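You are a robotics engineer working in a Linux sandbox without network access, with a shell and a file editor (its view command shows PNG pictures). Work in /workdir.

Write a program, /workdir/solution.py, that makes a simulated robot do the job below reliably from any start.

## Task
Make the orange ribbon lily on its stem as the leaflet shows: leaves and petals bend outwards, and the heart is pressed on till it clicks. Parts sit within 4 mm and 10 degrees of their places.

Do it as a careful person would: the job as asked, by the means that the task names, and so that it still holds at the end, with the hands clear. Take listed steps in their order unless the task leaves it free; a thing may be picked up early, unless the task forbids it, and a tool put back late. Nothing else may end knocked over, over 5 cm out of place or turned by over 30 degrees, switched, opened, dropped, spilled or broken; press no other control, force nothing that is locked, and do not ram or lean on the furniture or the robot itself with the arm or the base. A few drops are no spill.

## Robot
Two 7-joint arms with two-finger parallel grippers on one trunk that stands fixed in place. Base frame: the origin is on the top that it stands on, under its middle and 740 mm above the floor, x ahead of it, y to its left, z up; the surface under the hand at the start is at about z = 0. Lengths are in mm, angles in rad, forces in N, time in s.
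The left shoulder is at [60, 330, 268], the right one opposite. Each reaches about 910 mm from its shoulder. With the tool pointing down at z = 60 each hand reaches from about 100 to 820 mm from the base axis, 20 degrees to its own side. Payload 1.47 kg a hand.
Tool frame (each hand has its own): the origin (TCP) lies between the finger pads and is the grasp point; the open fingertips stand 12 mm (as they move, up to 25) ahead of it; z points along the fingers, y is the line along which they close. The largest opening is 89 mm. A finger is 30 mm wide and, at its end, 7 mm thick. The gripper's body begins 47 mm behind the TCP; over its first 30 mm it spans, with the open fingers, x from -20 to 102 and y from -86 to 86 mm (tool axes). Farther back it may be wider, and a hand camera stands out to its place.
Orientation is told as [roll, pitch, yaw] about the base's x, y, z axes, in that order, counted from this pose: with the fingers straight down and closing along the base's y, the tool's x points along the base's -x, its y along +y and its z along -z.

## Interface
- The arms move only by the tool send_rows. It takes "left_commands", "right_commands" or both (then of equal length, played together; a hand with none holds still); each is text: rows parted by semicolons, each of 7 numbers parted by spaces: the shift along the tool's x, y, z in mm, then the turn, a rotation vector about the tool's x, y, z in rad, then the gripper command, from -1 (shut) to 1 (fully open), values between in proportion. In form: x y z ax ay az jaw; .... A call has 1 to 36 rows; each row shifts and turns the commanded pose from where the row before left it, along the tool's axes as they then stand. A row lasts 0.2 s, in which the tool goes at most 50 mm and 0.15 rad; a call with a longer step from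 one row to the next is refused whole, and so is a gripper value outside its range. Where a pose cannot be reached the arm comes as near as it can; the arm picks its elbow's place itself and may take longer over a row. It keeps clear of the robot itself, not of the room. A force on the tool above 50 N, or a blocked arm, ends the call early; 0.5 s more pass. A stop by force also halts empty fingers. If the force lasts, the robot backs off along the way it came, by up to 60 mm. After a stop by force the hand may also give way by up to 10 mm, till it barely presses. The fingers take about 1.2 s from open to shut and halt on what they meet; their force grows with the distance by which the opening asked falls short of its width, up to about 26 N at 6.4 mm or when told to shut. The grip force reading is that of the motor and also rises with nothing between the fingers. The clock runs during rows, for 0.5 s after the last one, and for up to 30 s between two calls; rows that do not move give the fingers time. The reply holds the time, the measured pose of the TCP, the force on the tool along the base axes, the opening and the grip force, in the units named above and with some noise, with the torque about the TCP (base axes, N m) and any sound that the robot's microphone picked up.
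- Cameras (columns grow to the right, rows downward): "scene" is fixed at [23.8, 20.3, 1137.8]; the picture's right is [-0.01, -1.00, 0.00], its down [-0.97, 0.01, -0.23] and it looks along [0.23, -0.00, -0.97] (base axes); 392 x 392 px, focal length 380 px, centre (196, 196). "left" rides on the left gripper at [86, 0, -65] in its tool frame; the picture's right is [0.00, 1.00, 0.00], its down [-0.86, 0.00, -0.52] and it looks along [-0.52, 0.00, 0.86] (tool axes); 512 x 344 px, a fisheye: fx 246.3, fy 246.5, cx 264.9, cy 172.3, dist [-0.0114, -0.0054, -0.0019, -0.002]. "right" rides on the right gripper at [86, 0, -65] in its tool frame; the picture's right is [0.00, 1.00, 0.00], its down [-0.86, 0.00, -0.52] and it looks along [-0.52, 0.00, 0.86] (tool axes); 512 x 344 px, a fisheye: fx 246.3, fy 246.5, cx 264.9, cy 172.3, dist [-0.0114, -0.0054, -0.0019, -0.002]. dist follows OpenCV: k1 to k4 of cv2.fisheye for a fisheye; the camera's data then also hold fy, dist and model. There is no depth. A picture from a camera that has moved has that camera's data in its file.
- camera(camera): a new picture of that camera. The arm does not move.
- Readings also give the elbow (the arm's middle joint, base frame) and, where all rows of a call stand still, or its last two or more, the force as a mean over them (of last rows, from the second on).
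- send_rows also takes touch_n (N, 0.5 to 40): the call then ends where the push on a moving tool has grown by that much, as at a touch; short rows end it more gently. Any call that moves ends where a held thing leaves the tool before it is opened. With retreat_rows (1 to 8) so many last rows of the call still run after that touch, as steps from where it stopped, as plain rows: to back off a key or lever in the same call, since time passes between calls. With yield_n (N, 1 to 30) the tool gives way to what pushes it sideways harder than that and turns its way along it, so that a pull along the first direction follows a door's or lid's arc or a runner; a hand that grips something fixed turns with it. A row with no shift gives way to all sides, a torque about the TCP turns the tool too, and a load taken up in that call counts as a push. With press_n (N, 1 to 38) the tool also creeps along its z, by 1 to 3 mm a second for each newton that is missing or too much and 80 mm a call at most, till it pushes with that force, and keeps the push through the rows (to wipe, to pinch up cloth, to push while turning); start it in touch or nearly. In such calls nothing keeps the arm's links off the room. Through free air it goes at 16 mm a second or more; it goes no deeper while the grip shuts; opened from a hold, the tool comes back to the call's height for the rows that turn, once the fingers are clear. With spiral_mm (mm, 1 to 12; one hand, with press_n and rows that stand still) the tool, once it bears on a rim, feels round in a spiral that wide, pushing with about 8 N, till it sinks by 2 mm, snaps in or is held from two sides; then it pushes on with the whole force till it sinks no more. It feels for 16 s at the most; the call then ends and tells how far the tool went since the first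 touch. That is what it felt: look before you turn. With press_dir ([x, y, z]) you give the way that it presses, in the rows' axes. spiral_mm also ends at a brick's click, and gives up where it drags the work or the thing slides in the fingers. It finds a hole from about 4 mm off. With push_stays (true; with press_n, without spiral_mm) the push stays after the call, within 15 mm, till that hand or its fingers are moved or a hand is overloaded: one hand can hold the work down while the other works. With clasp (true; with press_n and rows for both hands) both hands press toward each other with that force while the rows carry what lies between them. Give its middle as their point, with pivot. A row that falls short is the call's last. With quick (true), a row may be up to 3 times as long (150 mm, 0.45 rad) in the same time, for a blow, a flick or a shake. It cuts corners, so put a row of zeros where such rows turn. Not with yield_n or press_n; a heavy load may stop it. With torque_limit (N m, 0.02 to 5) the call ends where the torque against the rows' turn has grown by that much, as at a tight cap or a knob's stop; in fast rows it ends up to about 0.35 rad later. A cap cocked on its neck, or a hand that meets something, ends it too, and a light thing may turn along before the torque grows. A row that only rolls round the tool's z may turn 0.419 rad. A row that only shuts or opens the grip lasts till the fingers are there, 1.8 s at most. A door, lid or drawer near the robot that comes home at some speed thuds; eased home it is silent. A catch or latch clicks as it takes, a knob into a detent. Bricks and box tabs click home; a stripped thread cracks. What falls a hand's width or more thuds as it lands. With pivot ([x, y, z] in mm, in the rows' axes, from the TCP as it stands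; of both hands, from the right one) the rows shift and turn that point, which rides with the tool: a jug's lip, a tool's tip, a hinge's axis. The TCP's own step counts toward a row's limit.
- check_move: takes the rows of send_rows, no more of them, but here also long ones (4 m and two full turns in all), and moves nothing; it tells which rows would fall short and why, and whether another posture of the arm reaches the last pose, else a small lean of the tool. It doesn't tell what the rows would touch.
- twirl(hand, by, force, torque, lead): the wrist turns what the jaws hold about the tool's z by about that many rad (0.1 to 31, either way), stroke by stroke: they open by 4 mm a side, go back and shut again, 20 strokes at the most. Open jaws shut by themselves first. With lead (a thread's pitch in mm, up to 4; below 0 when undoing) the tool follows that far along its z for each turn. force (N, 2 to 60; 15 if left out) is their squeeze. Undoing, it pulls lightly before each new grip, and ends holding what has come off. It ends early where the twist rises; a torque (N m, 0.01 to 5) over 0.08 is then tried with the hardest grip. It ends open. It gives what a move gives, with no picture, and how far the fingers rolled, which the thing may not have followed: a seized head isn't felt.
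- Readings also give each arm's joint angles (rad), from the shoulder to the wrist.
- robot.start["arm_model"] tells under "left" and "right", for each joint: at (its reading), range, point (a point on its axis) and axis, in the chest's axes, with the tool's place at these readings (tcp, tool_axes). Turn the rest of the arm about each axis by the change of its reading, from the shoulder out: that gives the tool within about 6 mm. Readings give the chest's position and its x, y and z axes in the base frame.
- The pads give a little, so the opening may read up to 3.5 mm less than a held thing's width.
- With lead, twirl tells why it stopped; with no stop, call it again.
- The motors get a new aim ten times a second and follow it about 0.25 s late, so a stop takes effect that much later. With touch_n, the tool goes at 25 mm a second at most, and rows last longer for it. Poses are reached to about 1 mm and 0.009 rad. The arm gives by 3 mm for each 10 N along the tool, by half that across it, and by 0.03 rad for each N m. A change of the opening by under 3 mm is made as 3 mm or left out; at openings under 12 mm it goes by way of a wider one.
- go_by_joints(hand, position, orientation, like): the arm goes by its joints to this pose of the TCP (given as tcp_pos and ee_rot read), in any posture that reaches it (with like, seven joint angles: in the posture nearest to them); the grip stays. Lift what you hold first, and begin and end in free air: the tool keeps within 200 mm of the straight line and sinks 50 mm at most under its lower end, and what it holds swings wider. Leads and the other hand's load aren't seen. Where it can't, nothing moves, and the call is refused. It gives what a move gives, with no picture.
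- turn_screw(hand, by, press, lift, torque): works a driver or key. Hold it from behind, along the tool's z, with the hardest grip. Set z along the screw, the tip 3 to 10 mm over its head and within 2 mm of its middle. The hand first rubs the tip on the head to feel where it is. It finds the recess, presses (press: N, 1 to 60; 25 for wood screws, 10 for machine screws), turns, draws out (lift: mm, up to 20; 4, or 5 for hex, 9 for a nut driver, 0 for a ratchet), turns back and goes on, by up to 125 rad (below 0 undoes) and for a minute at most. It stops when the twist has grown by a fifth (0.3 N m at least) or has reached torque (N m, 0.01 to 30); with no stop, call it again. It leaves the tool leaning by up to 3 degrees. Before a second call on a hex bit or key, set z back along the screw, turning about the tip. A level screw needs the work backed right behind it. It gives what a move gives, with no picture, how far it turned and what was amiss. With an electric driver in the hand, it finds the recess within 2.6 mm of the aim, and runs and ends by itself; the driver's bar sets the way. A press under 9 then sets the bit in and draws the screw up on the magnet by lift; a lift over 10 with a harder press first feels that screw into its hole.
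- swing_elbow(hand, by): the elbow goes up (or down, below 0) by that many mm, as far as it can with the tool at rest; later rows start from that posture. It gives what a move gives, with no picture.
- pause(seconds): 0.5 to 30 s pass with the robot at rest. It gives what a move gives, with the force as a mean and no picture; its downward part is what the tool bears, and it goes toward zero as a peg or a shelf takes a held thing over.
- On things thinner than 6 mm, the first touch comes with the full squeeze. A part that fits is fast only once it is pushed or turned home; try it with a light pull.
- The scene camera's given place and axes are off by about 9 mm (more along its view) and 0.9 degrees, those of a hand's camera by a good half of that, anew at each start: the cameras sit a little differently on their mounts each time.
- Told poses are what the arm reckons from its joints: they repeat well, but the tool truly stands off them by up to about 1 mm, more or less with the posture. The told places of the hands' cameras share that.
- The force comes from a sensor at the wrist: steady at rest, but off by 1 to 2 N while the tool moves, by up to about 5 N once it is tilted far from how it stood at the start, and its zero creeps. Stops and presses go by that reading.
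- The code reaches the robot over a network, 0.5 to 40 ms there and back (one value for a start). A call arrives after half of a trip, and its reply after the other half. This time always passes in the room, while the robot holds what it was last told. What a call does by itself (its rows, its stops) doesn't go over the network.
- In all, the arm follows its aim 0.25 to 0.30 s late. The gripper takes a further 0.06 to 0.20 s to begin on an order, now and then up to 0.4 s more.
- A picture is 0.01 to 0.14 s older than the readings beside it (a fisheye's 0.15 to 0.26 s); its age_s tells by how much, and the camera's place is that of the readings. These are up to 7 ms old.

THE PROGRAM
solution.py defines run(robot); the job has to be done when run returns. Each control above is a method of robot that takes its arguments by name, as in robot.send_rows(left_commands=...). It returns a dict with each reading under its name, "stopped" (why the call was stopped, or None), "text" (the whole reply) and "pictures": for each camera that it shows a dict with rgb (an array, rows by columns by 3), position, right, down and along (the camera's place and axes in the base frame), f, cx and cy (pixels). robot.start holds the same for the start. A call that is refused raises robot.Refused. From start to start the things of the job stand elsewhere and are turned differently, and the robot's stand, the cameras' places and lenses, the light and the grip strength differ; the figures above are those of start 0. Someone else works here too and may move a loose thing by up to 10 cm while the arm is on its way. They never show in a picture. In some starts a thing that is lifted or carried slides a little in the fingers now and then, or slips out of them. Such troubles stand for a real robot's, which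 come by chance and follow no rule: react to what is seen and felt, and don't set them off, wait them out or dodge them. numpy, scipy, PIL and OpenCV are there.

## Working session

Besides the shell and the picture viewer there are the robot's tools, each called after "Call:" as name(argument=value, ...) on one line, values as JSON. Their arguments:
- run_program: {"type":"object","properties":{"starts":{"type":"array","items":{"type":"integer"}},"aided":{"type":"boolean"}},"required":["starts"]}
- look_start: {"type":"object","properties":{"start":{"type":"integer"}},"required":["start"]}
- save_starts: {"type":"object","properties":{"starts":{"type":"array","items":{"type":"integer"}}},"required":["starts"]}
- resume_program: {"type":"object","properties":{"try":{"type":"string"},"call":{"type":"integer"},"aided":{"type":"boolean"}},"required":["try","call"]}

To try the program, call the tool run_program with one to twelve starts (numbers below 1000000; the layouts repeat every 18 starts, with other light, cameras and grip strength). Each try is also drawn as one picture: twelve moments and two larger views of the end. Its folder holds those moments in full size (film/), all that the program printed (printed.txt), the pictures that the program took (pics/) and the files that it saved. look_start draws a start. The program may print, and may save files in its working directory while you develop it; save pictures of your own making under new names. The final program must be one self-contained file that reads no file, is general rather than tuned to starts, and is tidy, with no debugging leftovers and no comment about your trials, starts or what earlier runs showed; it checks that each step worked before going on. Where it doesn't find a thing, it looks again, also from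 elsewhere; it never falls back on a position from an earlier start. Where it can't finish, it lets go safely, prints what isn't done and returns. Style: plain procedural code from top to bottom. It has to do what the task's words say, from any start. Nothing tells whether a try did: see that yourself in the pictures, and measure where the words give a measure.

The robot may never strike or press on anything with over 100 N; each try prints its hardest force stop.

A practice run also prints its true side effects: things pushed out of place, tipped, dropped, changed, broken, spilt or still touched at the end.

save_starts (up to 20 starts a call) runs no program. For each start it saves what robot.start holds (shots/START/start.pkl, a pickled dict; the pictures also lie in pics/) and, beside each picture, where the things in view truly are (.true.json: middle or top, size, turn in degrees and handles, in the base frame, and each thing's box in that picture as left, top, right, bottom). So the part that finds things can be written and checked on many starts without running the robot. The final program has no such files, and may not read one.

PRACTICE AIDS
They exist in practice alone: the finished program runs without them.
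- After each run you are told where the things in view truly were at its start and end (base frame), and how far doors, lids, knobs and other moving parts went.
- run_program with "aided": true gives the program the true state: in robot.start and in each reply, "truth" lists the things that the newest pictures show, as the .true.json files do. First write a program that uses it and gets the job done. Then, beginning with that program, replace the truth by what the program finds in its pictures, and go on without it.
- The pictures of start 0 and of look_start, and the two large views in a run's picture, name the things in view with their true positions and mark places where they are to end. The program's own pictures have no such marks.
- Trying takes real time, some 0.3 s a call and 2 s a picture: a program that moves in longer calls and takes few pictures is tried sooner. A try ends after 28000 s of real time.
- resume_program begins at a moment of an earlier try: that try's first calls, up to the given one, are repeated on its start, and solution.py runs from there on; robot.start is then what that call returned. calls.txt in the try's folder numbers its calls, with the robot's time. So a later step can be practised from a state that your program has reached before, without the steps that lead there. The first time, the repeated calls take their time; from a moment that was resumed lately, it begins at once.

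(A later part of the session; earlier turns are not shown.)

```bash
cd /workdir; cat src/m_hands.py
```

```text
# ---------------------------------------------------------------- taking parts

def force(hand):
    return reading(hand, "mean force" if f"{hand}_mean force" in STATE["reply"] else "force")


def refit(part, views, reach=0):
    """Measure a part anew, or find it within reach of where it was; tell whether the pictures show it."""
    kind, centre = part["kind"], sample_points(part).mean(0)
    standing = neighbours(centre, part)
    best = best_fit([thing_at(kind, part["T"])], views, (8, 5, 3, 2, 1.5), FREE, standing)
    if kind in RINGS:
        best = best_fit([best_ring(best, views, standing)], views, (2, 1.5), FREE, standing)
    if best["support"] < 0.8:
        rivals = [identify(views, centre, [kind], standing)]
        for pivot, spread in itertools.product((centre, apply(part["T"], TAB * Z)), np.linspace(0.05, 0.35, 20)):
            shift, rotation = STATE["chance"].normal(0, 1, (2, 3))
            rivals.append(thing_at(kind, pose(pivot + 1.5 * shift, turn(spread * rotation)) @ pose(-pivot) @ part["T"]))
        best_fit(rivals, views, (10, 7, 5, 3), FREE, standing)
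        rivals = sorted(rivals, key=lambda thing: -thing["merit"])[:4]
        best = best_fit([best, *rivals], views, (5, 3, 2, 1.5), FREE, standing)
    if best["support"] < 0.6 and reach:
        known = [thing for thing in THINGS if thing is not part]
        rivals = find_parts(views, [kind], known, np.maximum(centre - reach, (-50, -900, 0)), centre + reach)
        best = max([best, *rivals], key=lambda thing: thing["merit"])
    if DEBUG: note('   refit', part['kind'], round(best['support'], 2), np.array(gap(best['T'], part['T'])), middle_of(best)); shot('refit', views, [best], standing)
    if best["support"] > 0.6:
        part["T"] = best["T"]
    return best["support"] > 0.6


def look_round(hand, points, distance, elevations, count, handy=None):
    """Pictures of these points from several sides."""
    views = []
    set_opening(hand, FULL_OPENING)
    for _ in range(count):
        view = look_at(hand, points, distance, elevations, views, handy)
        views += [view] if view else []
    return views


def follow_racks(views, point):
    """Measure anew the racks near a point, and move the parts in their slots along."""
    for rack in [the(name) for name in racks_known() if solid_distance(point, [name]) < 50]:
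        found = best_fit([dict(rack)], views, (14, 10, 7, 5, 3, 2, 1.5), FLAT, neighbours(point, rack))
        if DEBUG: note('   rack', round(found['support'], 2), (found['T'] - rack['T'])[:3, 3])
        if found["support"] > 0.5:
            change = shifted(found["T"], (rack["T"] - found["T"])[2, 3] * Z) @ inverse(rack["T"])
            for thing in [thing for thing in THINGS if thing is rack or solid_distance(thing["T"][:3, 3], [rack["kind"]]) < -1]:
                thing["T"] = change @ thing["T"]
            mark_solids()
        STATE["stale"] |= found["support"] < 0.3


def examine(hand, part, handy):
    """Look at a loose part closely, and level the hand's frame on what the part rests on."""
    views = look_round(hand, sample_points(part), 175, (45, 60, 75), 3, handy)
    if len(views) < 2:
        return False
    follow_racks(views, middle_of(part))
    if STATE["stale"] or not refit(part, views, 130):
        STATE["stale"] = True
        return False
    part["T"], above = grounded(part)
    STATE[hand]["shift"] = STATE[hand]["shift"] - above * Z
    if DEBUG: note('   above', round(above, 2))
    return True


def still_there(hand, thing, limit):
    """Check with one more picture that a thing is within a limit of where it was."""
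    check, view = dict(thing), dict(look(hand), slack=0.01)
    standing = [near for near in neighbours(middle_of(thing), thing) if not near["home"] or thing["kind"] != "flower"]
    seen = fit([check], [view], (5, 4, 3, 2), [(1, 1, 1, 2, 2, 2)], standing)
    if DEBUG: note('   still there', thing['kind'], round(support(seen), 2), seen.sum((0, 1)), (check['T'] - thing['T'])[:3, 3])
    return seen[..., 1].sum() < 60 or support(seen) > 0.4 and gap(check["T"], thing["T"])[0] < limit


def grip(plan, part):
    """Shut the fingers on a part as planned; tell whether they hold something."""
    hand, tool = plan["hand"], part["T"] @ plan["tool"]
    if not go(hand, way_out(tool), (tool,)):
        return False
    set_opening(hand, plan["opening"])
    rest = force(hand)
    if not still_there(hand, part, 3) or not move(hand, way_out(tool, 4), step=10, touch_n=5):
        move(hand, way_out(tool))
        return False
    for back in (2.5, 1.5, 0.5, 0):
        step = np.round((way_out(tool, back) - tool_now(hand))[:3, 3])
        move(hand, shifted(aim(hand), step))
        if np.linalg.norm(force(hand) - rest) > 1.5:
            if DEBUG: note('   touched', back, force(hand) - rest)
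            move(hand, shifted(aim(hand), -np.round(aim(hand)[:3, 2])))
            break
    if DEBUG: note('   at grasp', (tool_now(hand) - tool)[:3, 3], force(hand) - rest, reading(hand, 'opening'), plan['opening'])
    STATE[hand]["opening"] = 0.0
    move(hand, still=7)
    if DEBUG: note('   gripped', force(hand) - rest, reading(hand, 'opening'), round(plan['width'], 1), reading(hand, 'gripper_force'))
    if reading(hand, "opening") < 0.5:
        set_opening(hand, plan["opening"])
        move(hand, way_out(tool))
        return False
    held = inverse(plan["tool"])
    if part["kind"] in BLADES and 1.5 < reading(hand, "opening") < 5 and apply(plan["tool"], fingertip(0) * Z)[2] < 20:
        # The jaws have turned the flat foot square to themselves.
        foot, face = apply(held, TAB * Z), held[:3, 0] * np.sign(held[1, 0])
        held = pose(foot * (1, 0, 1), turn(unit(np.cross(face, Y)) * np.arccos(face[1]))) @ pose(-foot) @ held
    STATE[hand]["load"] = part, held
    return True


def let_go(hand):
    """Open the fingers a little and draw them back."""
    opening = parted(STATE[hand]["load"][0]["kind"], reading(hand, "opening"))
    STATE[hand]["load"] = None
    set_opening(hand, opening)
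    if DEBUG: note('   released', force(hand) - STATE.get('rest', 0), reading(hand, 'opening'))
    move(hand, way_out(aim(hand), 12), way_out(aim(hand)), step=12)


def pick_up(part):
    """Look at a loose part and lift it; return the plan that was followed, or None."""
    plan = plan_pick(part, HANDS)
    hand = plan["hand"] if plan else HANDS[int(middle_of(part)[1] < 0)]
    park(other(hand))
    if not examine(hand, part, part["T"] @ plan["tool"] if plan else None):
        return None
    for seat in seats_for(part["kind"]):
        if in_seat(part, seat):
            part.update(home=True, seat=seat)
            return None
    plan = plan_pick(part, [hand])
    if DEBUG: note('   plan', plan and (plan['hand'], 'seat' in plan, round(plan['cost'], 1), round(plan['width'], 1), (part['T'] @ plan['tool'])[:3, 2]))
    if not plan:
        if middle_of(part)[2] < 35:
            slide_clear(hand, part)
        return None
    way_up = part["T"][:3, 2] if in_slot(part) else Z
    if not grip(plan, part):
        return None
    move(hand, shifted(aim(hand), 35 * way_up), step=10)
    return plan if STATE[hand]["load"] else None


def slide_clear(hand, part):
    """Slide a part that is too hemmed in for the fingers into the open, under the shut fingertips."""
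    points, others = apply(part["T"], part["shape"]["points"]), neighbours(middle_of(part), part)
    centre = sample_points(part).mean(0)
    near = points[np.linalg.norm((points - centre)[:, :2], axis=1) < 9 + RINGS.get(part["kind"], [0])[0] / 2]
    ways = np.array([apply(spin(Z, angle), X) for angle in range(0, 360, 15)])
    shifts = ways[:, None] * np.array([4, 10, 20, 40])[:, None]
    moved = points[::4] + shifts[:, :, None]
    obstacles = cKDTree(np.vstack([points_of(others, centre), [(0, 0, -1000)]]))
    room = np.minimum(obstacles.query(moved)[0], solid_distance(moved, set(SOLIDS) - {"table", "flower"})).min(2)
    top = np.r_[centre[:2], near[:, 2].max()]
    tools = np.array([pose(top, turn(Z * yaw) @ turn(Y * lean) @ turn(X * tilt) @ DOWN) @ pose(-fingertip(0) * Z)
                      for yaw in np.radians(range(0, 360, 30)) for lean in (-0.3, 0, 0.3) for tilt in (-0.3, 0, 0.3)])
    for way in ways[np.argsort(-np.minimum(room, 40).sum(1))[:5]]:
        cost = lean_cost(tools) * 8 + whims(part, len(tools))
        for shift in (-6 * Z, 20 * way - 6 * Z, 40 * way - 6 * Z, 40 * Z):
            cost += cramp(clearance(lifted(tools, shift), 0, others))
        options = [dict(tool=tools[k], cost=cost[k]) for k in np.argsort(cost) if cost[k] < np.inf]
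        plan = handiest(options, [hand], dict(T=pose()))
        if plan and go(hand, shifted(plan["tool"], 40 * Z), (plan["tool"],)):
            set_opening(hand, 0)
            move(hand, shifted(plan["tool"], 2 * Z), step=15)
            down = (-Z @ plan["tool"][:3, :3]).tolist()
            move(hand, still=4, press_n=3, press_dir=down)
            if DEBUG: note('   sliding', way, tool_now(hand)[:3, 3] - plan['tool'][:3, 3], force(hand))
            move(hand, shifted(tool_now(hand), 40 * way), step=4, press_n=3, press_dir=down)
            move(hand, shifted(tool_now(hand), 40 * Z), step=15)
            part["T"] = shifted(part["T"], 40 * way)
            return


def lay_down(hand):
    """Put the held part down on a free spot of the top, if there is a way to one."""
    part, grip = STATE[hand]["load"]
    spots = level_grid(0, 20).reshape(-1, 3)
    spots = spots[box_distance(spots * (1, side(hand), 1), (140, -100, -1), (560, 560, 1)) < 0]
    room = np.minimum(solid_distance(spots + Z, set(SOLIDS) - {"table"}),
                      cKDTree([middle_of(thing) for thing in THINGS if thing is not part]).query(spots)[0] - 35)
    options = []
    for k in np.argsort(STATE["chance"].random(len(spots)) * 10 - np.minimum(room, 90))[:12]:
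        for yaw, lean in itertools.product(range(0, 360, 45), (-30, 0, 30)):
            tool = spin(Z, yaw) @ spin(Y, lean) @ pose(R=DOWN)
            points = apply(tool @ grip, part["shape"]["points"])
            height = 2 - min(points[:, 2].min(), apply(tool, gripper_points(30))[:, 2].min())
            tool = shifted(tool, spots[k] - points.mean(0) * (1, 1, 0) + height * Z)
            options.append(dict(tool=tool, cost=(points[:, 2].mean() + height) / 5 - min(room[k], 90) / 20))
    cramps = cramp(clearance(column(options, "tool"), 40, in_the_way(hand)))
    options = sorted((dict(option, cost=option["cost"] + cost) for option, cost in zip(options, cramps)), key=cost_of)
    for _ in range(8):
        plan = handiest(options, [hand], dict(T=pose()))
        options = [option for option in options if plan and gap(option["tool"], plan["tool"])[0] > 40]
        if plan and go(hand, shifted(plan["tool"], 40 * Z), (plan["tool"],)):
            move(hand, plan["tool"], step=10, touch_n=4)
            if DEBUG: note('   laid down', middle_of(part))
            STATE[hand]["load"] = None
            set_opening(hand, max(reading(hand, "opening") + 12, 25))
            move(hand, way_out(aim(hand), 60), step=15)
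            return


def hand_over(hand):
    """Let the other hand look at the held part and take it so that it can be put in; tell whether it did."""
    part, taker = STATE[hand]["load"][0], other(hand)
    if not any(go(hand, T) for T in plan_meeting(hand)[:3]) or not STATE[hand]["load"]:
        return False
    views = look_round(taker, sample_points(part), 175, (0, 20, 40, 60), 3)
    if len(views) < 2 or not refit(part, views):
        return False
    STATE[hand]["load"] = part, inverse(tool_now(hand)) @ part["T"]
    plan = handiest(placings(part, pickings(part, GRASPS[part["kind"]], hand)), [taker], part)
    if DEBUG: note('   take over', reading(hand, 'opening'), plan and (round(plan['cost'], 1), round(plan['width'], 1), (part['T'] @ plan['tool'])[:3, 2]))
    if not plan or not grip(plan, part):
        return False
    let_go(hand)
    return True


# ---------------------------------------------------------------- putting parts in

# Where to feel for a hole, one after the other: x and y in mm, and the turn in degrees.
FEELS = ((0, 0, 0), (0.7, 0, 0), (-0.7, 0, 0), (0, 0.7, 0), (0, -0.7, 0),
         (0.8, 0.8, 2), (-0.8, -0.8, 2), (0.8, -0.8, -2), (-0.8, 0.8, -2))


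def move_flower(change):
    for thing in THINGS:
        if thing["home"]:
            thing["T"] = change @ thing["T"]
    mark_solids()


def follow_flower(hand):
    """Find the flower again after it has been moved."""
    pot = find_pot(look_round(hand, np.array([the("pot")["T"][:3, 3] + 50 * Z]), 330, (55, 70), 4))
    if DEBUG: note('   follow', pot and (round(pot['support'], 2), (pot['T'] - the('pot')['T'])[:3, 3], gap(pot['T'], the('pot')['T'])[1]))
    if pot:
        move_flower(pot["T"] @ inverse(the("pot")["T"]))
    STATE["stale"] = not pot


def measure(part, seat, views, reaches, give):
    """Measure a part and its seat in the same pictures; tell for each how well they show it."""
    base = seat["base"]
    found = [dict(part), dict(base, focus=seat["local"][:3, 3] + seat["depth"] * Z)]
    standing = neighbours(seat["T"][:3, 3], part, base)
    seen = fit(found, views, reaches, [give, (0.2, 0.2, 1, 2, 2, 2) if base["kind"] == "pot" else (1, 1, 2, 2, 2, 2)], standing)
    if DEBUG: note('   measure', round(support(seen[0]), 2), round(support(seen[1]), 2), seen[..., 1].ravel().round(), 'part', (found[0]['T'] - part['T'])[:3, 3], round(gap(found[0]['T'], part['T'])[1], 1), 'seat', (found[1]['T'] @ seat['local'] - seat['T'])[:3, 3], round(gap(found[1]['T'], base['T'])[1], 1)); shot('measure', views, found, standing, part['T'][:3, 3])
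    if support(seen[1]) > 0.42:
        change = found[1]["T"] @ inverse(base["T"])
        move_flower(change if base["kind"] == "pot" else pose((found[1]["T"] - base["T"])[:3, 3]))
        base["T"] = found[1]["T"]
        seat["T"] = base["T"] @ seat["local"]
    if support(seen[0]) > 0.45:
        part["T"] = found[0]["T"]
    return support(seen[0]), support(seen[1])


def watch(hand, seat):
    """Let both cameras measure how the held part stands to its seat; tell whether that worked."""
    part = STATE[hand]["load"][0]
    points = np.array([part["T"][:3, 3], apply(part["T"], 12 * Z), seat["T"][:3, 3] + seat["depth"] * Z])
    views = [dict(view, slack=1.0) for view in look_round(other(hand), points, 200, (20, 35, 50, 65), 2)] + [look(hand)]
    part_shown, seat_shown = measure(part, seat, views, (10, 7, 5, 3, 2, 1.5, 1.5), (15, 15, 15, 5, 5, 5))
    if part_shown < 0.62 and refit(part, views):
        part_shown, seat_shown = measure(part, seat, views, (3, 2, 1.5), (15, 15, 15, 5, 5, 5))
    STATE[hand]["load"] = part, inverse(tool_now(hand)) @ part["T"]
    return part_shown > 0.55 and seat_shown > 0.42 and len(views) > 2


def has_room(hand, seat):
    """Tell whether the held part, as it now sits in the fingers, can go straight into its seat; the other arm makes way."""
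    part, grip = STATE[hand]["load"]
    tool = seat["T"] @ inverse(grip)
    distance, angle = gap(part["T"], shifted(seat["T"], seat["hover"]))
    options = [option for option in placings(part, [grasp_now(hand)]) if gap(option["seat"]["T"], seat["T"])[1] < 1]
    if DEBUG and not (options and distance < 20 and angle < 20): note('   no room with this grip', len(options), distance, angle)
    if not options or distance > 20 or angle > 20 or not reachable(hand, tool):
        return False
    balls, radii = arm_balls(hand, joints_now(hand)[None])
    swept = balls + np.array([(0, 0, 0), (tool - aim(hand))[:3, 3], (way_out(tool) - aim(hand))[:3, 3]])[:, None]
    return ball_gaps(swept, radii, *arm_balls(other(hand), joints_now(other(hand))[None])).min() > 20 or park(other(hand))


def trim(hand, point, goal, upright):
    """Bring a point of the tool frame right over a goal. The arm steps by whole millimetres, so tilts do the rest."""
    tilts = np.radians(list(itertools.product((0, -0.5, 0.5), repeat=3)))
    for _ in range(6):
        tool = tool_now(hand)
        error = goal - apply(tool, point)
        if np.linalg.norm(error[:2]) < 0.22:
            break
        rest = error - np.cross(tilts, tool[:3, :3] @ point)
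        steps = np.round(rest)
        askew = np.degrees(np.linalg.norm(tilts + turn_vector(tool[:3, :3] @ upright.T), axis=1))
        k = np.argmin(np.linalg.norm((rest - steps)[:, :2], axis=1) + 0.04 * askew ** 2 + 0.02 * np.count_nonzero(tilts, 1))
        move(hand, pose(aim(hand)[:3, 3] + steps[k] * (1, 1, 0), turn(tilts[k]) @ aim(hand)[:3, :3]))


def insert(hand, seat):
    """Lower the held part into its seat by feel; tell whether it went all the way."""
    part, grip = STATE[hand]["load"]
    if not move(hand, shifted(seat["T"] @ inverse(grip), (seat["depth"] + 3) * Z), step=10):
        return False
    rest = force(hand)
    floor, deep_enough = (1, seat["short"] + 1) if seat["short"] else (-2.5, 2.2)
    for x, y, yaw in FEELS:
        goal = seat["T"] @ pose((x, y, (part["T"] - seat["T"])[2, 3])) @ spin(Z, yaw)
        if yaw:
            move(hand, goal @ inverse(grip))
        trim(hand, grip[:3, 3], goal[:3, 3], (goal @ inverse(grip))[:3, :3])
        if DEBUG: trace = []
        for _ in range(60):
            height, push = (part["T"] - seat["T"])[2, 3], force(hand) - rest
            if DEBUG: trace.append(np.r_[apply(inverse(seat['T']), part['T'][:3, 3]), push @ seat['T'][:3, :3]])
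            if push[2] > 2.5 or height < floor or not STATE[hand]["load"]:
                break
            aside = np.linalg.norm(push[:2]) > 1.5
            move(hand, shifted(aim(hand), np.round(unit(push * (1, 1, 0))) if aside else -Z))
        if DEBUG: note('   feel', x, y, yaw, len(trace), '|'.join(' '.join(f'{v:.1f}' for v in t) for k, t in enumerate(trace) if k == 0 or np.abs(t[3:]).max() > 0.7 or k == len(trace) - 1))
        if height < deep_enough or not STATE[hand]["load"]:
            break
        move(hand, shifted(aim(hand), 2 * Z))
    if seat["short"] and push[2] > 1:
        move(hand, shifted(aim(hand), 2 * Z))
    if DEBUG: note('   before release', (part['T'] - seat['T'])[:3, 3], force(hand) - rest, reading(hand, 'opening')); STATE['rest'] = rest
    return height < deep_enough and bool(STATE[hand]["load"])


def sits(part, seat, hand):
    """Check with both cameras that a part that has been let go sits in its seat."""
    views = [dict(look(which), slack=1.0) for which in (other(hand), hand)]
    for enough in (0.6, 0.45):
        part["T"] = seat["T"].copy()
        shown = measure(part, seat, views, (6, 4, 3, 2, 1.5), (4, 4, 4, 1, 1, 2))[0]
        if DEBUG: note('   sits', shown > enough, apply(inverse(seat['T']), part['T'][:3, 3]), np.degrees(turn_vector(seat['T'][:3, :3].T @ part['T'][:3, :3])))
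        if shown > enough and in_seat(part, seat):
            return True
        if enough > 0.5:
            park(hand)
            views = look_round(other(hand), sample_points(part), 200, (20, 35, 50, 65), 3)
    return False


def put_in(hand, seat):
    """Carry the held part over its seat, put it in and let go; tell whether it came to letting go."""
    part, grip = STATE[hand]["load"]
    tool = seat["T"] @ inverse(grip)
    hover = shifted(tool, seat["hover"])
    if not go(hand, shifted(hover, 60 * Z), (hover, tool)) or not STATE[hand]["load"]:
        return False
    if not (still_there(hand, whole_flower(), 6) and move(hand, hover, step=20, touch_n=5) and STATE[hand]["load"]
            and watch(hand, seat) and has_room(hand, seat) and insert(hand, seat)):
        move(hand, shifted(aim(hand), (hover[2, 3] + 60 - aim(hand)[2, 3]) * Z), step=10, touch_n=6)
        follow_flower(other(hand))
        return False
    let_go(hand)
    part.update(home=sits(part, seat, hand), seat=seat)
    return True


def press_home(heart):
    """Press the heart on with the shut fingertips; tell whether it clicked."""
    top = the("small ring")["T"][:3, 3] + (RING_HEIGHT + 2 + BALL_MIDDLE + BALL_RADIUS) * Z
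    tools = np.array([pose(top + fingertip(0) * Z) @ spin(Z, yaw) @ pose(R=DOWN) for yaw in range(0, 360, 15)])
    cost = cramp(clearance(lifted(tools, -4 * Z), 0, neighbours(top, heart))) + whims(heart, len(tools))
    plan = handiest([dict(tool=tools[k], cost=cost[k]) for k in np.argsort(cost)], HANDS, dict(T=pose()))
    if not plan:
        return False
    hand, tool = plan["hand"], plan["tool"]
    park(other(hand))
    if not go(hand, shifted(tool, 60 * Z), (tool,)):
        return False
    set_opening(hand, 0)
    clicked = False
    if still_there(hand, whole_flower(), 4) and move(hand, shifted(tool, 5 * Z), step=10, touch_n=5):
        rest = force(hand)
        for _ in range(35):
            move(hand, shifted(aim(hand), np.round((tool - tool_now(hand))[:3, 3]) * (1, 1, 0) - Z))
            clicked = "snap" in STATE["reply"]["text"] or "click" in STATE["reply"]["text"]
            if DEBUG: note('   press', (tool_now(hand) - tool)[:3, 3], force(hand) - rest, clicked)
            if clicked or (force(hand) - rest)[2] > 35 or (tool_now(hand) - tool)[2, 3] < -7:
                break
    move(hand, shifted(tool, 60 * Z), step=10)
    if not clicked:
        heart["failures"] += 1
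        follow_flower(hand)
    return clicked


def install(part):
    """One attempt to get a part from where it is into a seat."""
    plan = pick_up(part)
    if not plan:
        return
    hand = plan["hand"]
    ready = "seat" in plan and abs(reading(hand, "opening") - plan["width"]) < 4
    for _ in range(5):
        if not STATE[hand]["load"] or STATE["stale"]:
            break
        placing = handiest(placings(part, [grasp_now(hand)]), [hand]) if ready else None
        if DEBUG: note('   holding', hand, reading(hand, 'opening'), placing and round(placing['cost'], 1))
        if placing:
            park(other(hand))
            if put_in(hand, placing["seat"]):
                return
            part["failures"] += 1
        else:
            passed = hand_over(hand)
            hand, ready = other(hand) if passed else hand, True
            part["failures"] += not passed


# ---------------------------------------------------------------- the job

def missing(things):
    kinds = list(PARTS)
    for thing in things:
        if thing["kind"] in kinds:
            kinds.remove(thing["kind"])
    return kinds


def take_stock():
    """Look the whole top over again, and find the loose parts anew."""
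    if DEBUG: note('STOCK')
    for hand in HANDS:
        set_opening(hand, FULL_OPENING)
    views = survey(320, 1)
    pot = find_pot(views)
    if pot:
        move_flower(pot["T"] @ inverse(the("pot")["T"]))
    THINGS[:] = [thing for thing in THINGS if thing["home"]] + find_racks(views)
    mark_solids()
    for part in find_parts(views, missing(THINGS), THINGS, (0, -850, 0), (800, 850, 230)):
        THINGS.append(dict(part, T=grounded(part)[0]))
    STATE["stale"] = False


def inspect():
    """Look at the flower from all round; parts that have left their seats count as loose again."""
    parts = [thing for thing in THINGS if thing["home"] and thing["kind"] != "pot"]
    views = []
    for hand in HANDS:
        park(other(hand))
        views += look_round(hand, np.array([middle_of(part) for part in parts]), 250, (15, 35, 55), 3)
    flower = whole_flower()
    views = [dict(view, slack=1.0) for view in views]
    if support(fit([flower], views, (5, 3, 2, 1.5), [(0.2, 0.2, 2, 3, 3, 1)])) < 0.45:
        STATE["stale"] = True
        return
    move_flower(flower["T"] @ inverse(the("pot")["T"]))
    for part in parts:
        found = dict(part)
        seen = fit([found], [dict(view, slack=0.1) for view in views], (4, 3, 2, 1.5), [(4, 4, 4, 1, 1, 2)],
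                   neighbours(middle_of(part), part))
        if DEBUG: note('   inspect', part['kind'], round(support(seen), 2), seen[..., 1].sum().round(), np.array(gap(found['T'], part['seat']['base']['T'] @ part['seat']['local'])))
        if part["kind"] not in RINGS and seen[..., 1].sum() > 60:
            part["home"] = support(seen) > 0.4 and in_seat(found, part["seat"])
    if DEBUG: shot('inspect', views, parts, [the('pot')])
    STATE["checked"] = all(part["home"] for part in parts)


def still_to_do():
    steps = missing([thing for thing in THINGS if thing["home"]])
    return steps + ["press the heart home"] * (not STATE["clicked"]) + ["check the flower"] * (not STATE["checked"])


def work():
    """Do the next step again and again, till all is done or nothing has come of many attempts."""
    fewest, attempts = len(still_to_do()), 0
    while still_to_do() and attempts < 14:
        to_do = still_to_do()
        if DEBUG: progress(to_do)
        loose = [thing for thing in THINGS if thing["kind"] == to_do[0] and not thing["home"]]
        holders = [hand for hand in HANDS if STATE[hand]["load"]]
        if holders:
            park(other(holders[0]))
            lay_down(holders[0])
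        elif STATE["stale"] or to_do[0] in PARTS and not loose:
            take_stock()
        elif loose:
            part = min(loose, key=lambda thing: thing["failures"] + 0.5 * in_slot(thing))
            if DEBUG: note('PART', part['kind'], middle_of(part), 'slot' if in_slot(part) else '', part['failures'])
            install(part)
            part["failures"] += 1
        elif not STATE["clicked"]:
            STATE["clicked"] = press_home(the("heart"))
        else:
            inspect()
        attempts = 0 if len(still_to_do()) < fewest else attempts + 1
        fewest = min(fewest, len(still_to_do()))


def run(robot):
    begin(robot)
    build_shapes()
    build_grasps()
    if get_bearings():
        work()
    for hand in HANDS:
        if STATE[hand]["load"]:
            lay_down(hand)
        park(hand)
    print("Not done: " + ", ".join(still_to_do()) if still_to_do() else "The lily is finished.")
```

```bash
cd /workdir; cat src/a_math.py src/b_mesh.py src/c_shapes.py src/d_vision.py
```

```text
import functools
import itertools

import cv2
import numpy as np
from scipy import ndimage
from scipy.interpolate import CubicSpline
from scipy.sparse.csgraph import connected_components
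from scipy.spatial import cKDTree
from scipy.spatial.transform import Rotation

HANDS = ("left", "right")
X, Y, Z = np.eye(3)
DOWN = np.diag([-1.0, 1.0, -1.0])


# ---------------------------------------------------------------- poses (4 x 4 matrices, mm and rad)

def unit(v):
    return v / (np.linalg.norm(v, axis=-1, keepdims=True) + 1e-12)


def turn(vector):
    return Rotation.from_rotvec(vector).as_matrix()


def turn_vector(R):
    return Rotation.from_matrix(R).as_rotvec()


def pose(p=(0, 0, 0), R=np.eye(3)):
    T = np.eye(4)
    T[:3, :3], T[:3, 3] = R, p
    return T


def spin(axis, degrees):
    return pose(R=turn(axis * np.radians(degrees)))


def inverse(T):
    return pose(-T[:3, :3].T @ T[:3, 3], T[:3, :3].T)


def apply(T, points):
    return np.asarray(points) @ T[:3, :3].T + T[:3, 3]


def shifted(T, by):
    return pose(T[:3, 3] + by, T[:3, :3])


def frame(p, z, x):
    """The pose at p whose z axis is z and whose x axis lies as near to x as it can."""
    z = unit(np.asarray(z, float))
    y = unit(np.cross(z, x))
    return pose(p, np.column_stack([np.cross(y, z), y, z]))


def gap(A, B):
    """Distance in mm and angle in degrees between two poses."""
    angle = np.linalg.norm(turn_vector(A[:3, :3].T @ B[:3, :3]))
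    return np.linalg.norm(A[:3, 3] - B[:3, 3]), np.degrees(angle)


def angle_about(axis, a, b):
    """The turn about the axis that takes the direction a to the direction b."""
    flat = np.sum(a * b, -1) - np.sum(a * axis, -1) * np.sum(b * axis, -1)
    return np.arctan2(np.sum(np.cross(a, b) * axis, -1), flat)


def times(R, v):
    return (R @ v[..., None])[..., 0]


# ---------------------------------------------------------------- meshes

PLAIN, RED, GREEN, BLACK, CLAY = range(5)


def loft(loops, paint, closed=True):
    """The skin over a row of loops of points; closed ones run counter-clockwise and are capped."""
    loops = np.array(loops, float)
    n, m = loops.shape[:2]
    index = np.arange(n * m).reshape(n, m)
    if closed:
        index = np.column_stack([index, index[:, 0]])
    a, b, c, d = (k.ravel() for k in (index[:-1, :-1], index[:-1, 1:], index[1:, 1:], index[1:, :-1]))
    faces = [np.column_stack([a, b, c]), np.column_stack([a, c, d])]
    if closed:
        fan = np.column_stack([np.zeros(m - 2, int), np.arange(1, m - 1), np.arange(2, m)])
        faces += [fan[:, ::-1], fan + (n - 1) * m]
    faces = np.vstack(faces)
    return loops.reshape(-1, 3), faces, np.full(len(faces), paint)


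def oblong(x, y, half_x, half_y, z):
    return [[x + i * half_x, y + j * half_y, z] for i, j in ((1, -1), (1, 1), (-1, 1), (-1, -1))]


def box(low, high, paint=PLAIN):
    (x, y, _), (half_x, half_y, _) = np.add(low, high) / 2, np.subtract(high, low) / 2
    return loft([oblong(x, y, half_x, half_y, z) for z in (low[2], high[2])], paint)


def polygon(radius, z, corners, phase=0.0):
    angle = 2 * np.pi * (np.arange(corners) + phase) / corners
    return np.column_stack([radius * np.cos(angle), radius * np.sin(angle), np.full(corners, z)])


def lathe(profile, paint, corners=24, phase=0.0):
    return loft([polygon(radius, z, corners, phase) for radius, z in profile], paint)


def mark(loop, paint=PLAIN):
    """A flat patch, such as the mouth of a hole."""
    m = len(loop)
    faces = np.column_stack([np.zeros(m - 2, int), np.arange(1, m - 1), np.arange(2, m)])
    return np.array(loop, float), faces, np.full(m - 2, paint)


def placed(T, piece):
    return apply(T, piece[0]), piece[1], piece[2]


def mesh(pieces):
    """Join pieces, and list each edge with the faces on its two sides."""
    first = np.cumsum([0] + [len(piece[0]) for piece in pieces])
    V = np.vstack([piece[0] for piece in pieces])
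    F = np.vstack([piece[1] + k for piece, k in zip(pieces, first)])
    paint = np.concatenate([piece[2] for piece in pieces])
    normal = unit(np.cross(V[F[:, 1]] - V[F[:, 0]], V[F[:, 2]] - V[F[:, 0]]))
    pairs = np.sort(F[:, [0, 1, 1, 2, 2, 0]].reshape(-1, 2), 1)
    key = pairs[:, 0] * len(V) + pairs[:, 1]
    one = np.unique(key, return_index=True)[1]
    other = len(key) - 1 - np.unique(key[::-1], return_index=True)[1]
    sides = np.column_stack([one, other]) // 3
    crease = np.sum(normal[sides[:, 0]] * normal[sides[:, 1]], 1) < 0.62
    return dict(V=V, F=F, paint=paint, normal=normal, centroid=V[F].mean(1), edges=pairs[one], sides=sides,
                rim=one == other, crease=crease, middle=(V.min(0) + V.max(0)) / 2)


# ---------------------------------------------------------------- the shapes of the things

PARTS = (["long leaf"] * 2 + ["short leaf"] * 2 + ["large ring", "small ring"] + ["wide petal"] * 6
         + ["upright petal"] * 4 + ["heart"])
# Length, bend at the root and at the tip in degrees, and half widths at the stations along the midrib.
STATIONS = (0, 0.1, 0.28, 0.5, 0.72, 0.9, 1)
BLADES = {"long leaf": (87.0, 23.9, 68.2, (4.0, 8.05, 12.13, 13.1, 9.8, 4.45, 0.45)),
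          "short leaf": (50.6, 39.7, 77.9, (3.7, 6.8, 9.9, 10.6, 8.03, 3.8, 0.68)),
          "wide petal": (64.8, 38.7, 76.6, (3.8, 8.9, 13.85, 15.12, 11.4, 5.28, 0.6)),
          "upright petal": (54.9, 17.3, 31.8, (3.6, 7.65, 11.25, 12.1, 9.1, 4.25, 0.6))}
# Radius, number of slots, their distance from the axis, and the radius of the hole's corners.
RINGS = {"large ring": (23.0, 6, 17.95, 5.4), "small ring": (14.5, 4, 10.15, 4.7)}
BUD = ((5.6, 19.0), (9.1, 24.0), (11.3, 29.5), (12.3, 35.0), (11.4, 38.0), (9.3, 40.2))
# To the touch the heart's bud is a ball.
BALL_RADIUS, BALL_MIDDLE = 11.7, 33.5
RACK_SLOTS = {"wide rack": [(x, y) for x in (-35, 50) for y in (-75, 0, 75)],
              "mixed rack": [(x, y) for x in (-45, 40) for y in (-87, -29, 29, 87)]}
RACK_HALF, RACK_HOLE = (128.0, 115.0), (-102, 0)
TAB, SLOT_DEPTH, RING_HEIGHT, RACK_HEIGHT = 11.0, 10.0, 13.0, 14.0
# The leaves' sockets by their turns about the stem: distance from it, bottom and top.
SOCKETS = {0: (20, 40.4, 53.4), 90: (7.1, 72.7, 85.5)}
SHOULDER, PIN_FOOT, PIN_TOP = 135.5, 160.6, 171.0
SHAPES = {}


def blade_point(kind, along, across):
    """Points of a blade (along: 0 to 1, across: -1 to 1); its tab stands on the origin and it bends towards x."""
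    length, root, tip, widths = BLADES[kind]
    root, tip = np.radians([root, tip])
    angle = root + (tip - root) * along
    radius = length / (tip - root)
    half = CubicSpline(STATIONS, widths)(along)
    cup = 0.26 * half * np.abs(across) ** 1.8
    x = radius * (np.cos(root) - np.cos(angle)) - cup * np.cos(angle)
    z = radius * (np.sin(angle) - np.sin(root)) + cup * np.sin(angle) + 18.3
    return np.stack(np.broadcast_arrays(x, half * across, z), -1)


def blade_pieces(kind):
    paint = GREEN if "leaf" in kind else RED
    along = (1 - np.cos(np.linspace(0, np.pi, 19))) / 4 + np.linspace(0, 0.5, 19)
    collar = [polygon(size, z, 12) * (2.0, 3.7, 1) for size, z in ((1, TAB), (1, 17.7), (0.4, 19.9))]
    return [loft(blade_point(kind, along[:, None], np.linspace(-1, 1, 7)), paint, False),
            loft(collar, paint), box((-1.2, -3, 0), (1.2, 3, TAB), GREEN)]


def ring_pieces(kind):
    radius, count, distance, hole = RINGS[kind]
    phase = 0.5 if count == 6 else 0
    top = RING_HEIGHT + 0.05
    pieces = [lathe([(radius - 2.3, 0), (radius, 3.1), (radius, RING_HEIGHT)], GREEN, 36),
              mark(polygon(hole, top, count, phase)), mark(polygon(hole, -0.05, count, phase)[::-1])]
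    return pieces + [placed(spin(Z, 360 / count * k), mark(oblong(distance, 0, 1.95, 3.8, top))) for k in range(count)]


def pot_pieces():
    pieces = [lathe([(53, 0), (62, 34.5), (62, 44.3), (56.8, 44.3), (56.8, 40.4)], CLAY, 48),
              lathe([(2.9, 40.4), (2.9, 127.3), (7, 133.9), (7, SHOULDER)], GREEN, 16),
              lathe([(4.65, SHOULDER), (4.65, 147.3)], GREEN, 6, 0.5),
              lathe([(3.75, 147.3), (3.75, PIN_FOOT)], GREEN, 4, 0.5),
              lathe([(2, PIN_FOOT), (2, PIN_TOP - 1), (1.2, PIN_TOP)], PLAIN, 12)]
    for angle in range(0, 360, 90):
        r, bottom, top = SOCKETS[angle % 180]
        pieces += [placed(spin(Z, angle), piece) for piece in
                   (box((r - 4.5, -6.15, bottom), (r + 4.5, 6.15, top)), mark(oblong(r, 0, 1.95, 3.75, top + 0.05)))]
    return pieces


def rack_pieces(kind):
    top = RACK_HEIGHT + 0.05
    pieces = [loft([oblong(0, 0, *RACK_HALF, z) for z in (0, RACK_HEIGHT)], PLAIN)]
    pieces += [mark(oblong(x, y, 1.9, 3.9, top)) for x, y in RACK_SLOTS[kind]]
    return pieces + [mark(polygon(5.8, top, 16) + (*RACK_HOLE, 0))] * (kind == "mixed rack")


def patches(shape, count=64):
    """A mesh cut down to a few spots of equal area, with their normals and paints."""
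    corners = shape["V"][shape["F"]]
    area = np.linalg.norm(np.cross(corners[:, 1] - corners[:, 0], corners[:, 2] - corners[:, 0]), axis=1) / 2
    area *= shape["paint"] != PLAIN
    face = np.searchsorted(np.cumsum(area), (np.arange(count) + 0.5) / count * area.sum())
    shares = np.random.default_rng(0).dirichlet((2, 2, 2), count)
    sheet = np.isin(face, np.flatnonzero(shape["sheet"]))
    return dict(points=np.einsum("nk,nkd->nd", shares, corners[face]), paint=shape["paint"][face],
                normal=shape["normal"][face] * np.where(sheet, 1, 0.5)[:, None] * area.sum() / count)


def surface_points(shape, spacing):
    """Points all over a mesh, about that far apart."""
    corners = shape["V"][shape["F"]]
    size = np.linalg.norm(corners - np.roll(corners, 1, 1), axis=2).max(1)
    counts = np.ceil(2 * size / spacing).astype(int)
    points = [shape["V"]]
    for count in np.unique(counts):
        shares = np.array([(i, j, count - i - j) for i in range(count + 1) for j in range(count + 1 - i)]) / count
        points.append((shares @ corners[counts == count]).reshape(-1, 3))
    points = np.vstack(points)
    return points[np.unique(np.round(points / spacing), axis=0, return_index=True)[1]]


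def build_shapes():
    pieces = {kind: blade_pieces(kind) for kind in BLADES}
    pieces.update({kind: ring_pieces(kind) for kind in RINGS})
    pieces["heart"] = [lathe([(5, 0), (5, 19.6)], GREEN, 16), lathe(BUD, RED, 16)]
    pieces["pot"] = pot_pieces()
    pieces.update({kind: rack_pieces(kind) for kind in RACK_SLOTS})
    for kind in pieces:
        shape = SHAPES[kind] = mesh(pieces[kind])
        if kind not in RACK_SLOTS:
            shape["sheet"] = np.arange(len(shape["F"])) < len(pieces[kind][0][1]) * (kind in BLADES)
            shape["points"], shape["patches"] = surface_points(shape, 2.0), patches(shape)
            shape["beads"] = surface_points(shape, 12.0)
            shape["colour"] = np.bincount(shape["patches"]["paint"]).argmax()
    ball = [(BALL_RADIUS * np.sin(angle), BALL_MIDDLE - BALL_RADIUS * np.cos(angle)) for angle in np.radians(range(30, 180, 12))]
    SHAPES["heart"]["points"] = surface_points(mesh([lathe([(5, 0), *ball], PLAIN, 24)]), 2.0)


def thing_at(kind, T):
    return dict(kind=kind, shape=SHAPES[kind], T=T, home=kind == "pot", failures=0)


def middle_of(thing):
    return apply(thing["T"], thing["shape"]["middle"])


def sample_points(thing):
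    return apply(thing["T"], thing["shape"]["patches"]["points"][::4])


def fingertip(opening):
    """How far the fingertips stand ahead of the TCP: they swing forward as they shut."""
    return np.sqrt(55 ** 2 - (opening / 2 - 9) ** 2) - 30


def gripper_boxes(opening):
    """Low and high corners of the boxes that make up a gripper, in its tool frame; the two fingers come first."""
    y, tip = opening / 2, fingertip(opening)
    finger = [((-16, y, tip - 38), (16, y + 7, tip)), ((-8, y, tip - 50), (8, y + 13, tip - 11)),
              ((-14, min(y, 10), tip - 75), (14, y + 24, tip - 36)), ((-8, 0, -70), (8, y + 47, tip - 52))]
    boxes = []
    for low, high in finger:
        boxes += [(low, high), ((low[0], -high[1], low[2]), (high[0], -low[1], high[2]))]
    boxes += [((-22, -53, -80), (29, 53, -46)), ((-38, -53, -150), (38, 53, -70)), ((-59, -16, -117), (0, 16, -79)),
              ((70, -17, -97), (112, 17, -56)), ((0, -12, -150), (100, 12, -85)), ((-42, -56, -280), (42, 42, -150))]
    return np.array(boxes, float)


# ---------------------------------------------------------------- pictures, and fitting meshes to their edges

EDGE_BIAS = 0.2


def project(view, points):
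    """Pixels of points of the base frame in a fisheye picture."""
    P = (points - view["camera"][:3, 3]) @ view["camera"][:3, :3]
    r = np.hypot(P[..., 0], P[..., 1]) + 1e-9
    angle = np.arctan2(r, P[..., 2])
    scale = angle * np.polyval(view["lens"], np.minimum(angle, 1.4) ** 2) / r
    return P[..., :2] * scale[..., None] * view["focal"] + view["centre"]


def rays(view, pixels):
    """Directions in the base frame along which these pixels look."""
    xy = (np.asarray(pixels, float) - view["centre"]) / view["focal"]
    r = np.linalg.norm(xy, axis=-1) + 1e-9
    angle = r
    for _ in range(5):
        angle = r / np.polyval(view["lens"], np.minimum(angle, 1.4) ** 2)
    P = np.concatenate([xy * (np.sin(angle) / r)[..., None], np.cos(angle)[..., None]], -1)
    return P @ view["camera"][:3, :3].T


def sample(image, pixels):
    pixels = pixels.astype(np.float32)
    return cv2.remap(image, pixels[..., 0], pixels[..., 1], cv2.INTER_LINEAR, borderMode=cv2.BORDER_REPLICATE)


def pixel_index(view, points):
    """Row and column of the pixels that show these points; points out of the picture land on its border."""
    height, width = view["rgb"].shape[:2]
    pixels = np.clip(project(view, points) + 0.5, 0, (width - 1, height - 1)).astype(int)
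    return pixels[..., 1], pixels[..., 0]


def ramp(value, low, high):
    return np.clip((value - low) / (high - low), 0, 1)


def paints(rgb):
    """For each paint, how much every pixel looks like it."""
    r, g, b = cv2.GaussianBlur(rgb, (0, 0), 0.6).transpose(2, 0, 1)
    red = ramp((r - 2 * g + b) / (r + g + 12), 0.07, 0.2) * ramp(r - g, 10, 22)
    light = np.maximum(r, g)
    ground = cv2.GaussianBlur(cv2.morphologyEx(light, cv2.MORPH_CLOSE, np.ones((15, 15))), (0, 0), 2)
    dark = ramp(light / (ground + 1), 0.72, 0.5) * (1 - red)
    black = np.maximum(ramp(light, 80, 50) * (1 - red), dark)
    green = np.maximum(ramp((g - np.maximum(r, b)) / (g + 12), 0.06, 0.2), 0.85 * dark)
    return np.dstack([0 * r, red, green, black, ramp((r - g) / (r + g + 12), 0.1, 0.2)]).astype(np.float32)


def inside_picture(view, pixels):
    height, width = view["rgb"].shape[:2]
    return (np.all((pixels > 3) & (pixels < (width - 4, height - 4)), -1)
            & (np.linalg.norm(pixels - view["centre"], axis=-1) < 248))


def crossings(eye, points, triangles):
    """For each line of sight through a point: does it cross a triangle at all, and does it before the point?"""
    if not len(triangles) or not len(points):
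        return np.zeros(len(points), bool), np.zeros(len(points), bool)
    P, corners = points - eye, triangles - eye
    axis = unit(unit(P).mean(0))
    cone = np.arccos(np.clip((unit(P) @ axis).min(), -1, 1))
    ways = unit(corners)
    span = np.linalg.norm(ways - np.roll(ways, 1, 1), axis=2).max(1)
    corners = corners[np.arccos(np.clip(ways @ axis, -1, 1)).min(1) < cone + 1.2 * span]
    planes = np.cross(corners, np.roll(corners, -1, 1))
    planes /= np.sum(planes[:, 0] * corners[:, 2], 1)[:, None, None] + 1e-9
    u, v, w = (P @ planes[:, k].T for k in range(3))
    crossed = (u > 0) & (v > 0) & (w > 0)
    before = u + v + w > 1 + 0.8 / np.linalg.norm(P, axis=1)[:, None]
    return crossed.any(1), (crossed & before).any(1)


def triangles_of(things):
    return np.concatenate([np.zeros((0, 3, 3))] + [apply(T, shape["V"])[shape["F"]] for shape, T in things])


def outline(shape, T, view, cover, alike, spacing):
    """Visible points on the edges of a mesh: in its frame, with their outward directions in the picture, their paints,
    and their worth, which is less in front of triangles of a like colour."""
    eye = view["camera"][:3, 3]
    facing = np.sum(shape["normal"] * (apply(inverse(T), eye) - shape["centroid"]), 1) > 0
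    a, b = facing[shape["sides"]].T
    chosen = shape["rim"] | (a != b) | (shape["crease"] & a & b)
    ends = shape["V"][shape["edges"][chosen]]
    face = np.where(a, *shape["sides"].T)[chosen]
    pixels = project(view, apply(T, ends))
    length = np.linalg.norm(pixels[:, 1] - pixels[:, 0], axis=1) + 1e-6
    total = np.cumsum(length)
    along = np.arange(spacing / 2, total[-1], spacing)
    k = np.searchsorted(total, along)
    way = ends[k, 1] - ends[k, 0]
    points = ends[k, 1] - way * ((total[k] - along) / length[k])[:, None]
    world = apply(T, points)
    out = unit(np.cross(way @ T[:3, :3].T, world - eye))
    out *= np.sign(np.sum(out * (world - apply(T, shape["centroid"][face[k]])), 1))[:, None]
    pixels = project(view, world)
    keep = inside_picture(view, pixels)
    backed, hidden = crossings(eye, world + 0.15 * out, triangles_of([(shape, T)]))
    keep &= ~hidden
    keep[keep] = ~crossings(eye, (world + 0.4 * out)[keep], cover)[1]
    tangent = unit(project(view, apply(T, points + 0.05 * unit(way))) - pixels)
    normal = tangent[:, ::-1] * (1, -1)
    normal *= np.sign(np.sum(normal * (project(view, world + 0.1 * out) - pixels), 1))[:, None]
    faint = crossings(eye, (world + 0.4 * out)[keep], alike)[0]
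    paint = np.where(backed[keep] | faint, PLAIN, shape["paint"][face[k[keep]]])
    return points[keep], normal[keep], paint, np.where(faint, 0.3, 1)


def find_edges(view, pixels, normal, paint, reach):
    """Along each normal the likeliest edge within reach: its offset in pixels, and how much to trust it."""
    steps = np.arange(-reach - 2, reach + 2.1, 0.5)
    line = pixels[:, None] + steps[:, None] * normal[:, None]
    side = normal[:, None, ::-1] * (0.7, -0.7)
    colour = (sample(view["rgb"], line + side) + sample(view["rgb"], line - side)) / 2
    slope = np.linalg.norm(colour[:, 4:] - colour[:, :-4] + colour[:, 3:-1] - colour[:, 1:-3], axis=2)
    rows = np.arange(len(pixels))
    painted = np.dstack([sample(view["paint"][..., :4], line), sample(view["paint"][..., 4], line)])[rows, :, paint]
    leaves = np.clip(painted[:, :-8] - painted[:, 8:], 0, 1)
    before, middle, after = slope[:, 1:-3], slope[:, 2:-2], slope[:, 3:-1]
    trust = np.where(paint[:, None] == PLAIN, 0.5, 0.15 + 0.85 * leaves) * middle / (middle + 40)
    trust *= (middle >= before) & (middle > after) & (middle > 12)
    k = np.argmax(trust * np.exp(-0.5 * (steps[4:-4] / (0.7 * reach)) ** 2), 1)
    before, middle, after = before[rows, k], middle[rows, k], after[rows, k]
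    fraction = np.clip(0.5 * (before - after) / (before - 2 * middle + after - 1e-6), -0.5, 0.5)
    return steps[4:-4][k] + 0.5 * fraction, trust[rows, k]


def fit(things, views, reaches, gives, standing=()):
    """Move the things till their edges lie on those in the pictures.

    Each give tells how far a thing may turn about and shift along the base axes (degrees, mm). Every camera may be off
    by its view's slack, and is moved too. Returns for each thing and view the number of edge points that were found and looked for."""
    count = 6 * len(things)
    stiffness = 1 / np.concatenate([*(np.r_[np.radians(give[:3]), give[3:]] for give in gives),
                                    np.repeat([view["slack"] for view in views], 3)]) ** 2
    total = np.zeros(len(stiffness))
    fixed = triangles_of([(thing["shape"], thing["T"]) for thing in standing])
    seen = np.zeros((len(things), len(views), 2))
    for reach in reaches:
        H, slope = np.diag(stiffness), -stiffness * total
        for i, thing in enumerate(things):
            rest = triangles_of([(rest["shape"], rest["T"]) for rest in things if rest is not thing])
            alike = triangles_of([(near["shape"], near["T"]) for near in standing
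                                  if near["shape"].get("colour") == thing["shape"].get("colour") == RED])
            for j, view in enumerate(views):
                cover = np.concatenate([fixed, rest, view["cover"]])
                points, normal, paint, worth = outline(thing["shape"], thing["T"], view, cover, alike, max(1.5, reach / 1.5))
                if not len(points):
                    seen[i, j] = 0
                    continue
                world = apply(thing["T"], points)
                pixels = project(view, world)
                gradient = np.sum((project(view, world + 0.01 * np.eye(3)[:, None]) - pixels) * normal, 2).T / 0.01
                offset, trust = find_edges(view, pixels - EDGE_BIAS * normal * (paint > 0)[:, None], normal, paint, reach)
                spread = max(0.4, reach / 3)
                weight = trust / (1 + (offset / spread) ** 2) ** 2 / spread ** 2
                if "focus" in thing:
                    weight /= 1 + (np.linalg.norm(points - thing["focus"], axis=1) / 30) ** 4
                J = np.hstack([np.cross(world - middle_of(thing), gradient), gradient, -gradient])
                rows = np.r_[6 * i:6 * i + 6, count + 3 * j:count + 3 * j + 3]
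                H[np.ix_(rows, rows)] += J.T @ (J * weight[:, None])
                slope[rows] += J.T @ (weight * offset)
                seen[i, j] = worth @ ((np.abs(offset) < 0.8) & (trust > 0.1)), worth.sum()
        step = np.linalg.solve(H, slope)
        total += step
        for thing, change in zip(things, step[:count].reshape(-1, 6)):
            middle = middle_of(thing)
            thing["T"] = pose(middle + change[3:], turn(change[:3])) @ pose(-middle) @ thing["T"]
        for view, change in zip(views, step[count:].reshape(-1, 3)):
            view["camera"] = shifted(view["camera"], change)
    if DEBUG: LAST[:] = views
    return seen


def support(seen):
    """The share of a thing's edge points that were found in the pictures."""
    found, sought = seen.reshape(-1, 2).sum(0)
    return found / (sought + 5)


def silhouette(view, triangles, grow=0):
    """The pixels that these triangles cover."""
    image = np.zeros(view["rgb"].shape[:2], np.uint8)
    ahead = unit(triangles - view["camera"][:3, 3]) @ view["camera"][:3, 2] > 0.15
    for corners in np.round(8 * project(view, triangles[ahead.all(1)])).astype(np.int32):
        cv2.fillConvexPoly(image, corners, 1, shift=3)
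    return cv2.dilate(image, cv2.getStructuringElement(cv2.MORPH_ELLIPSE, (2 * grow + 1,) * 2)) > 0
```

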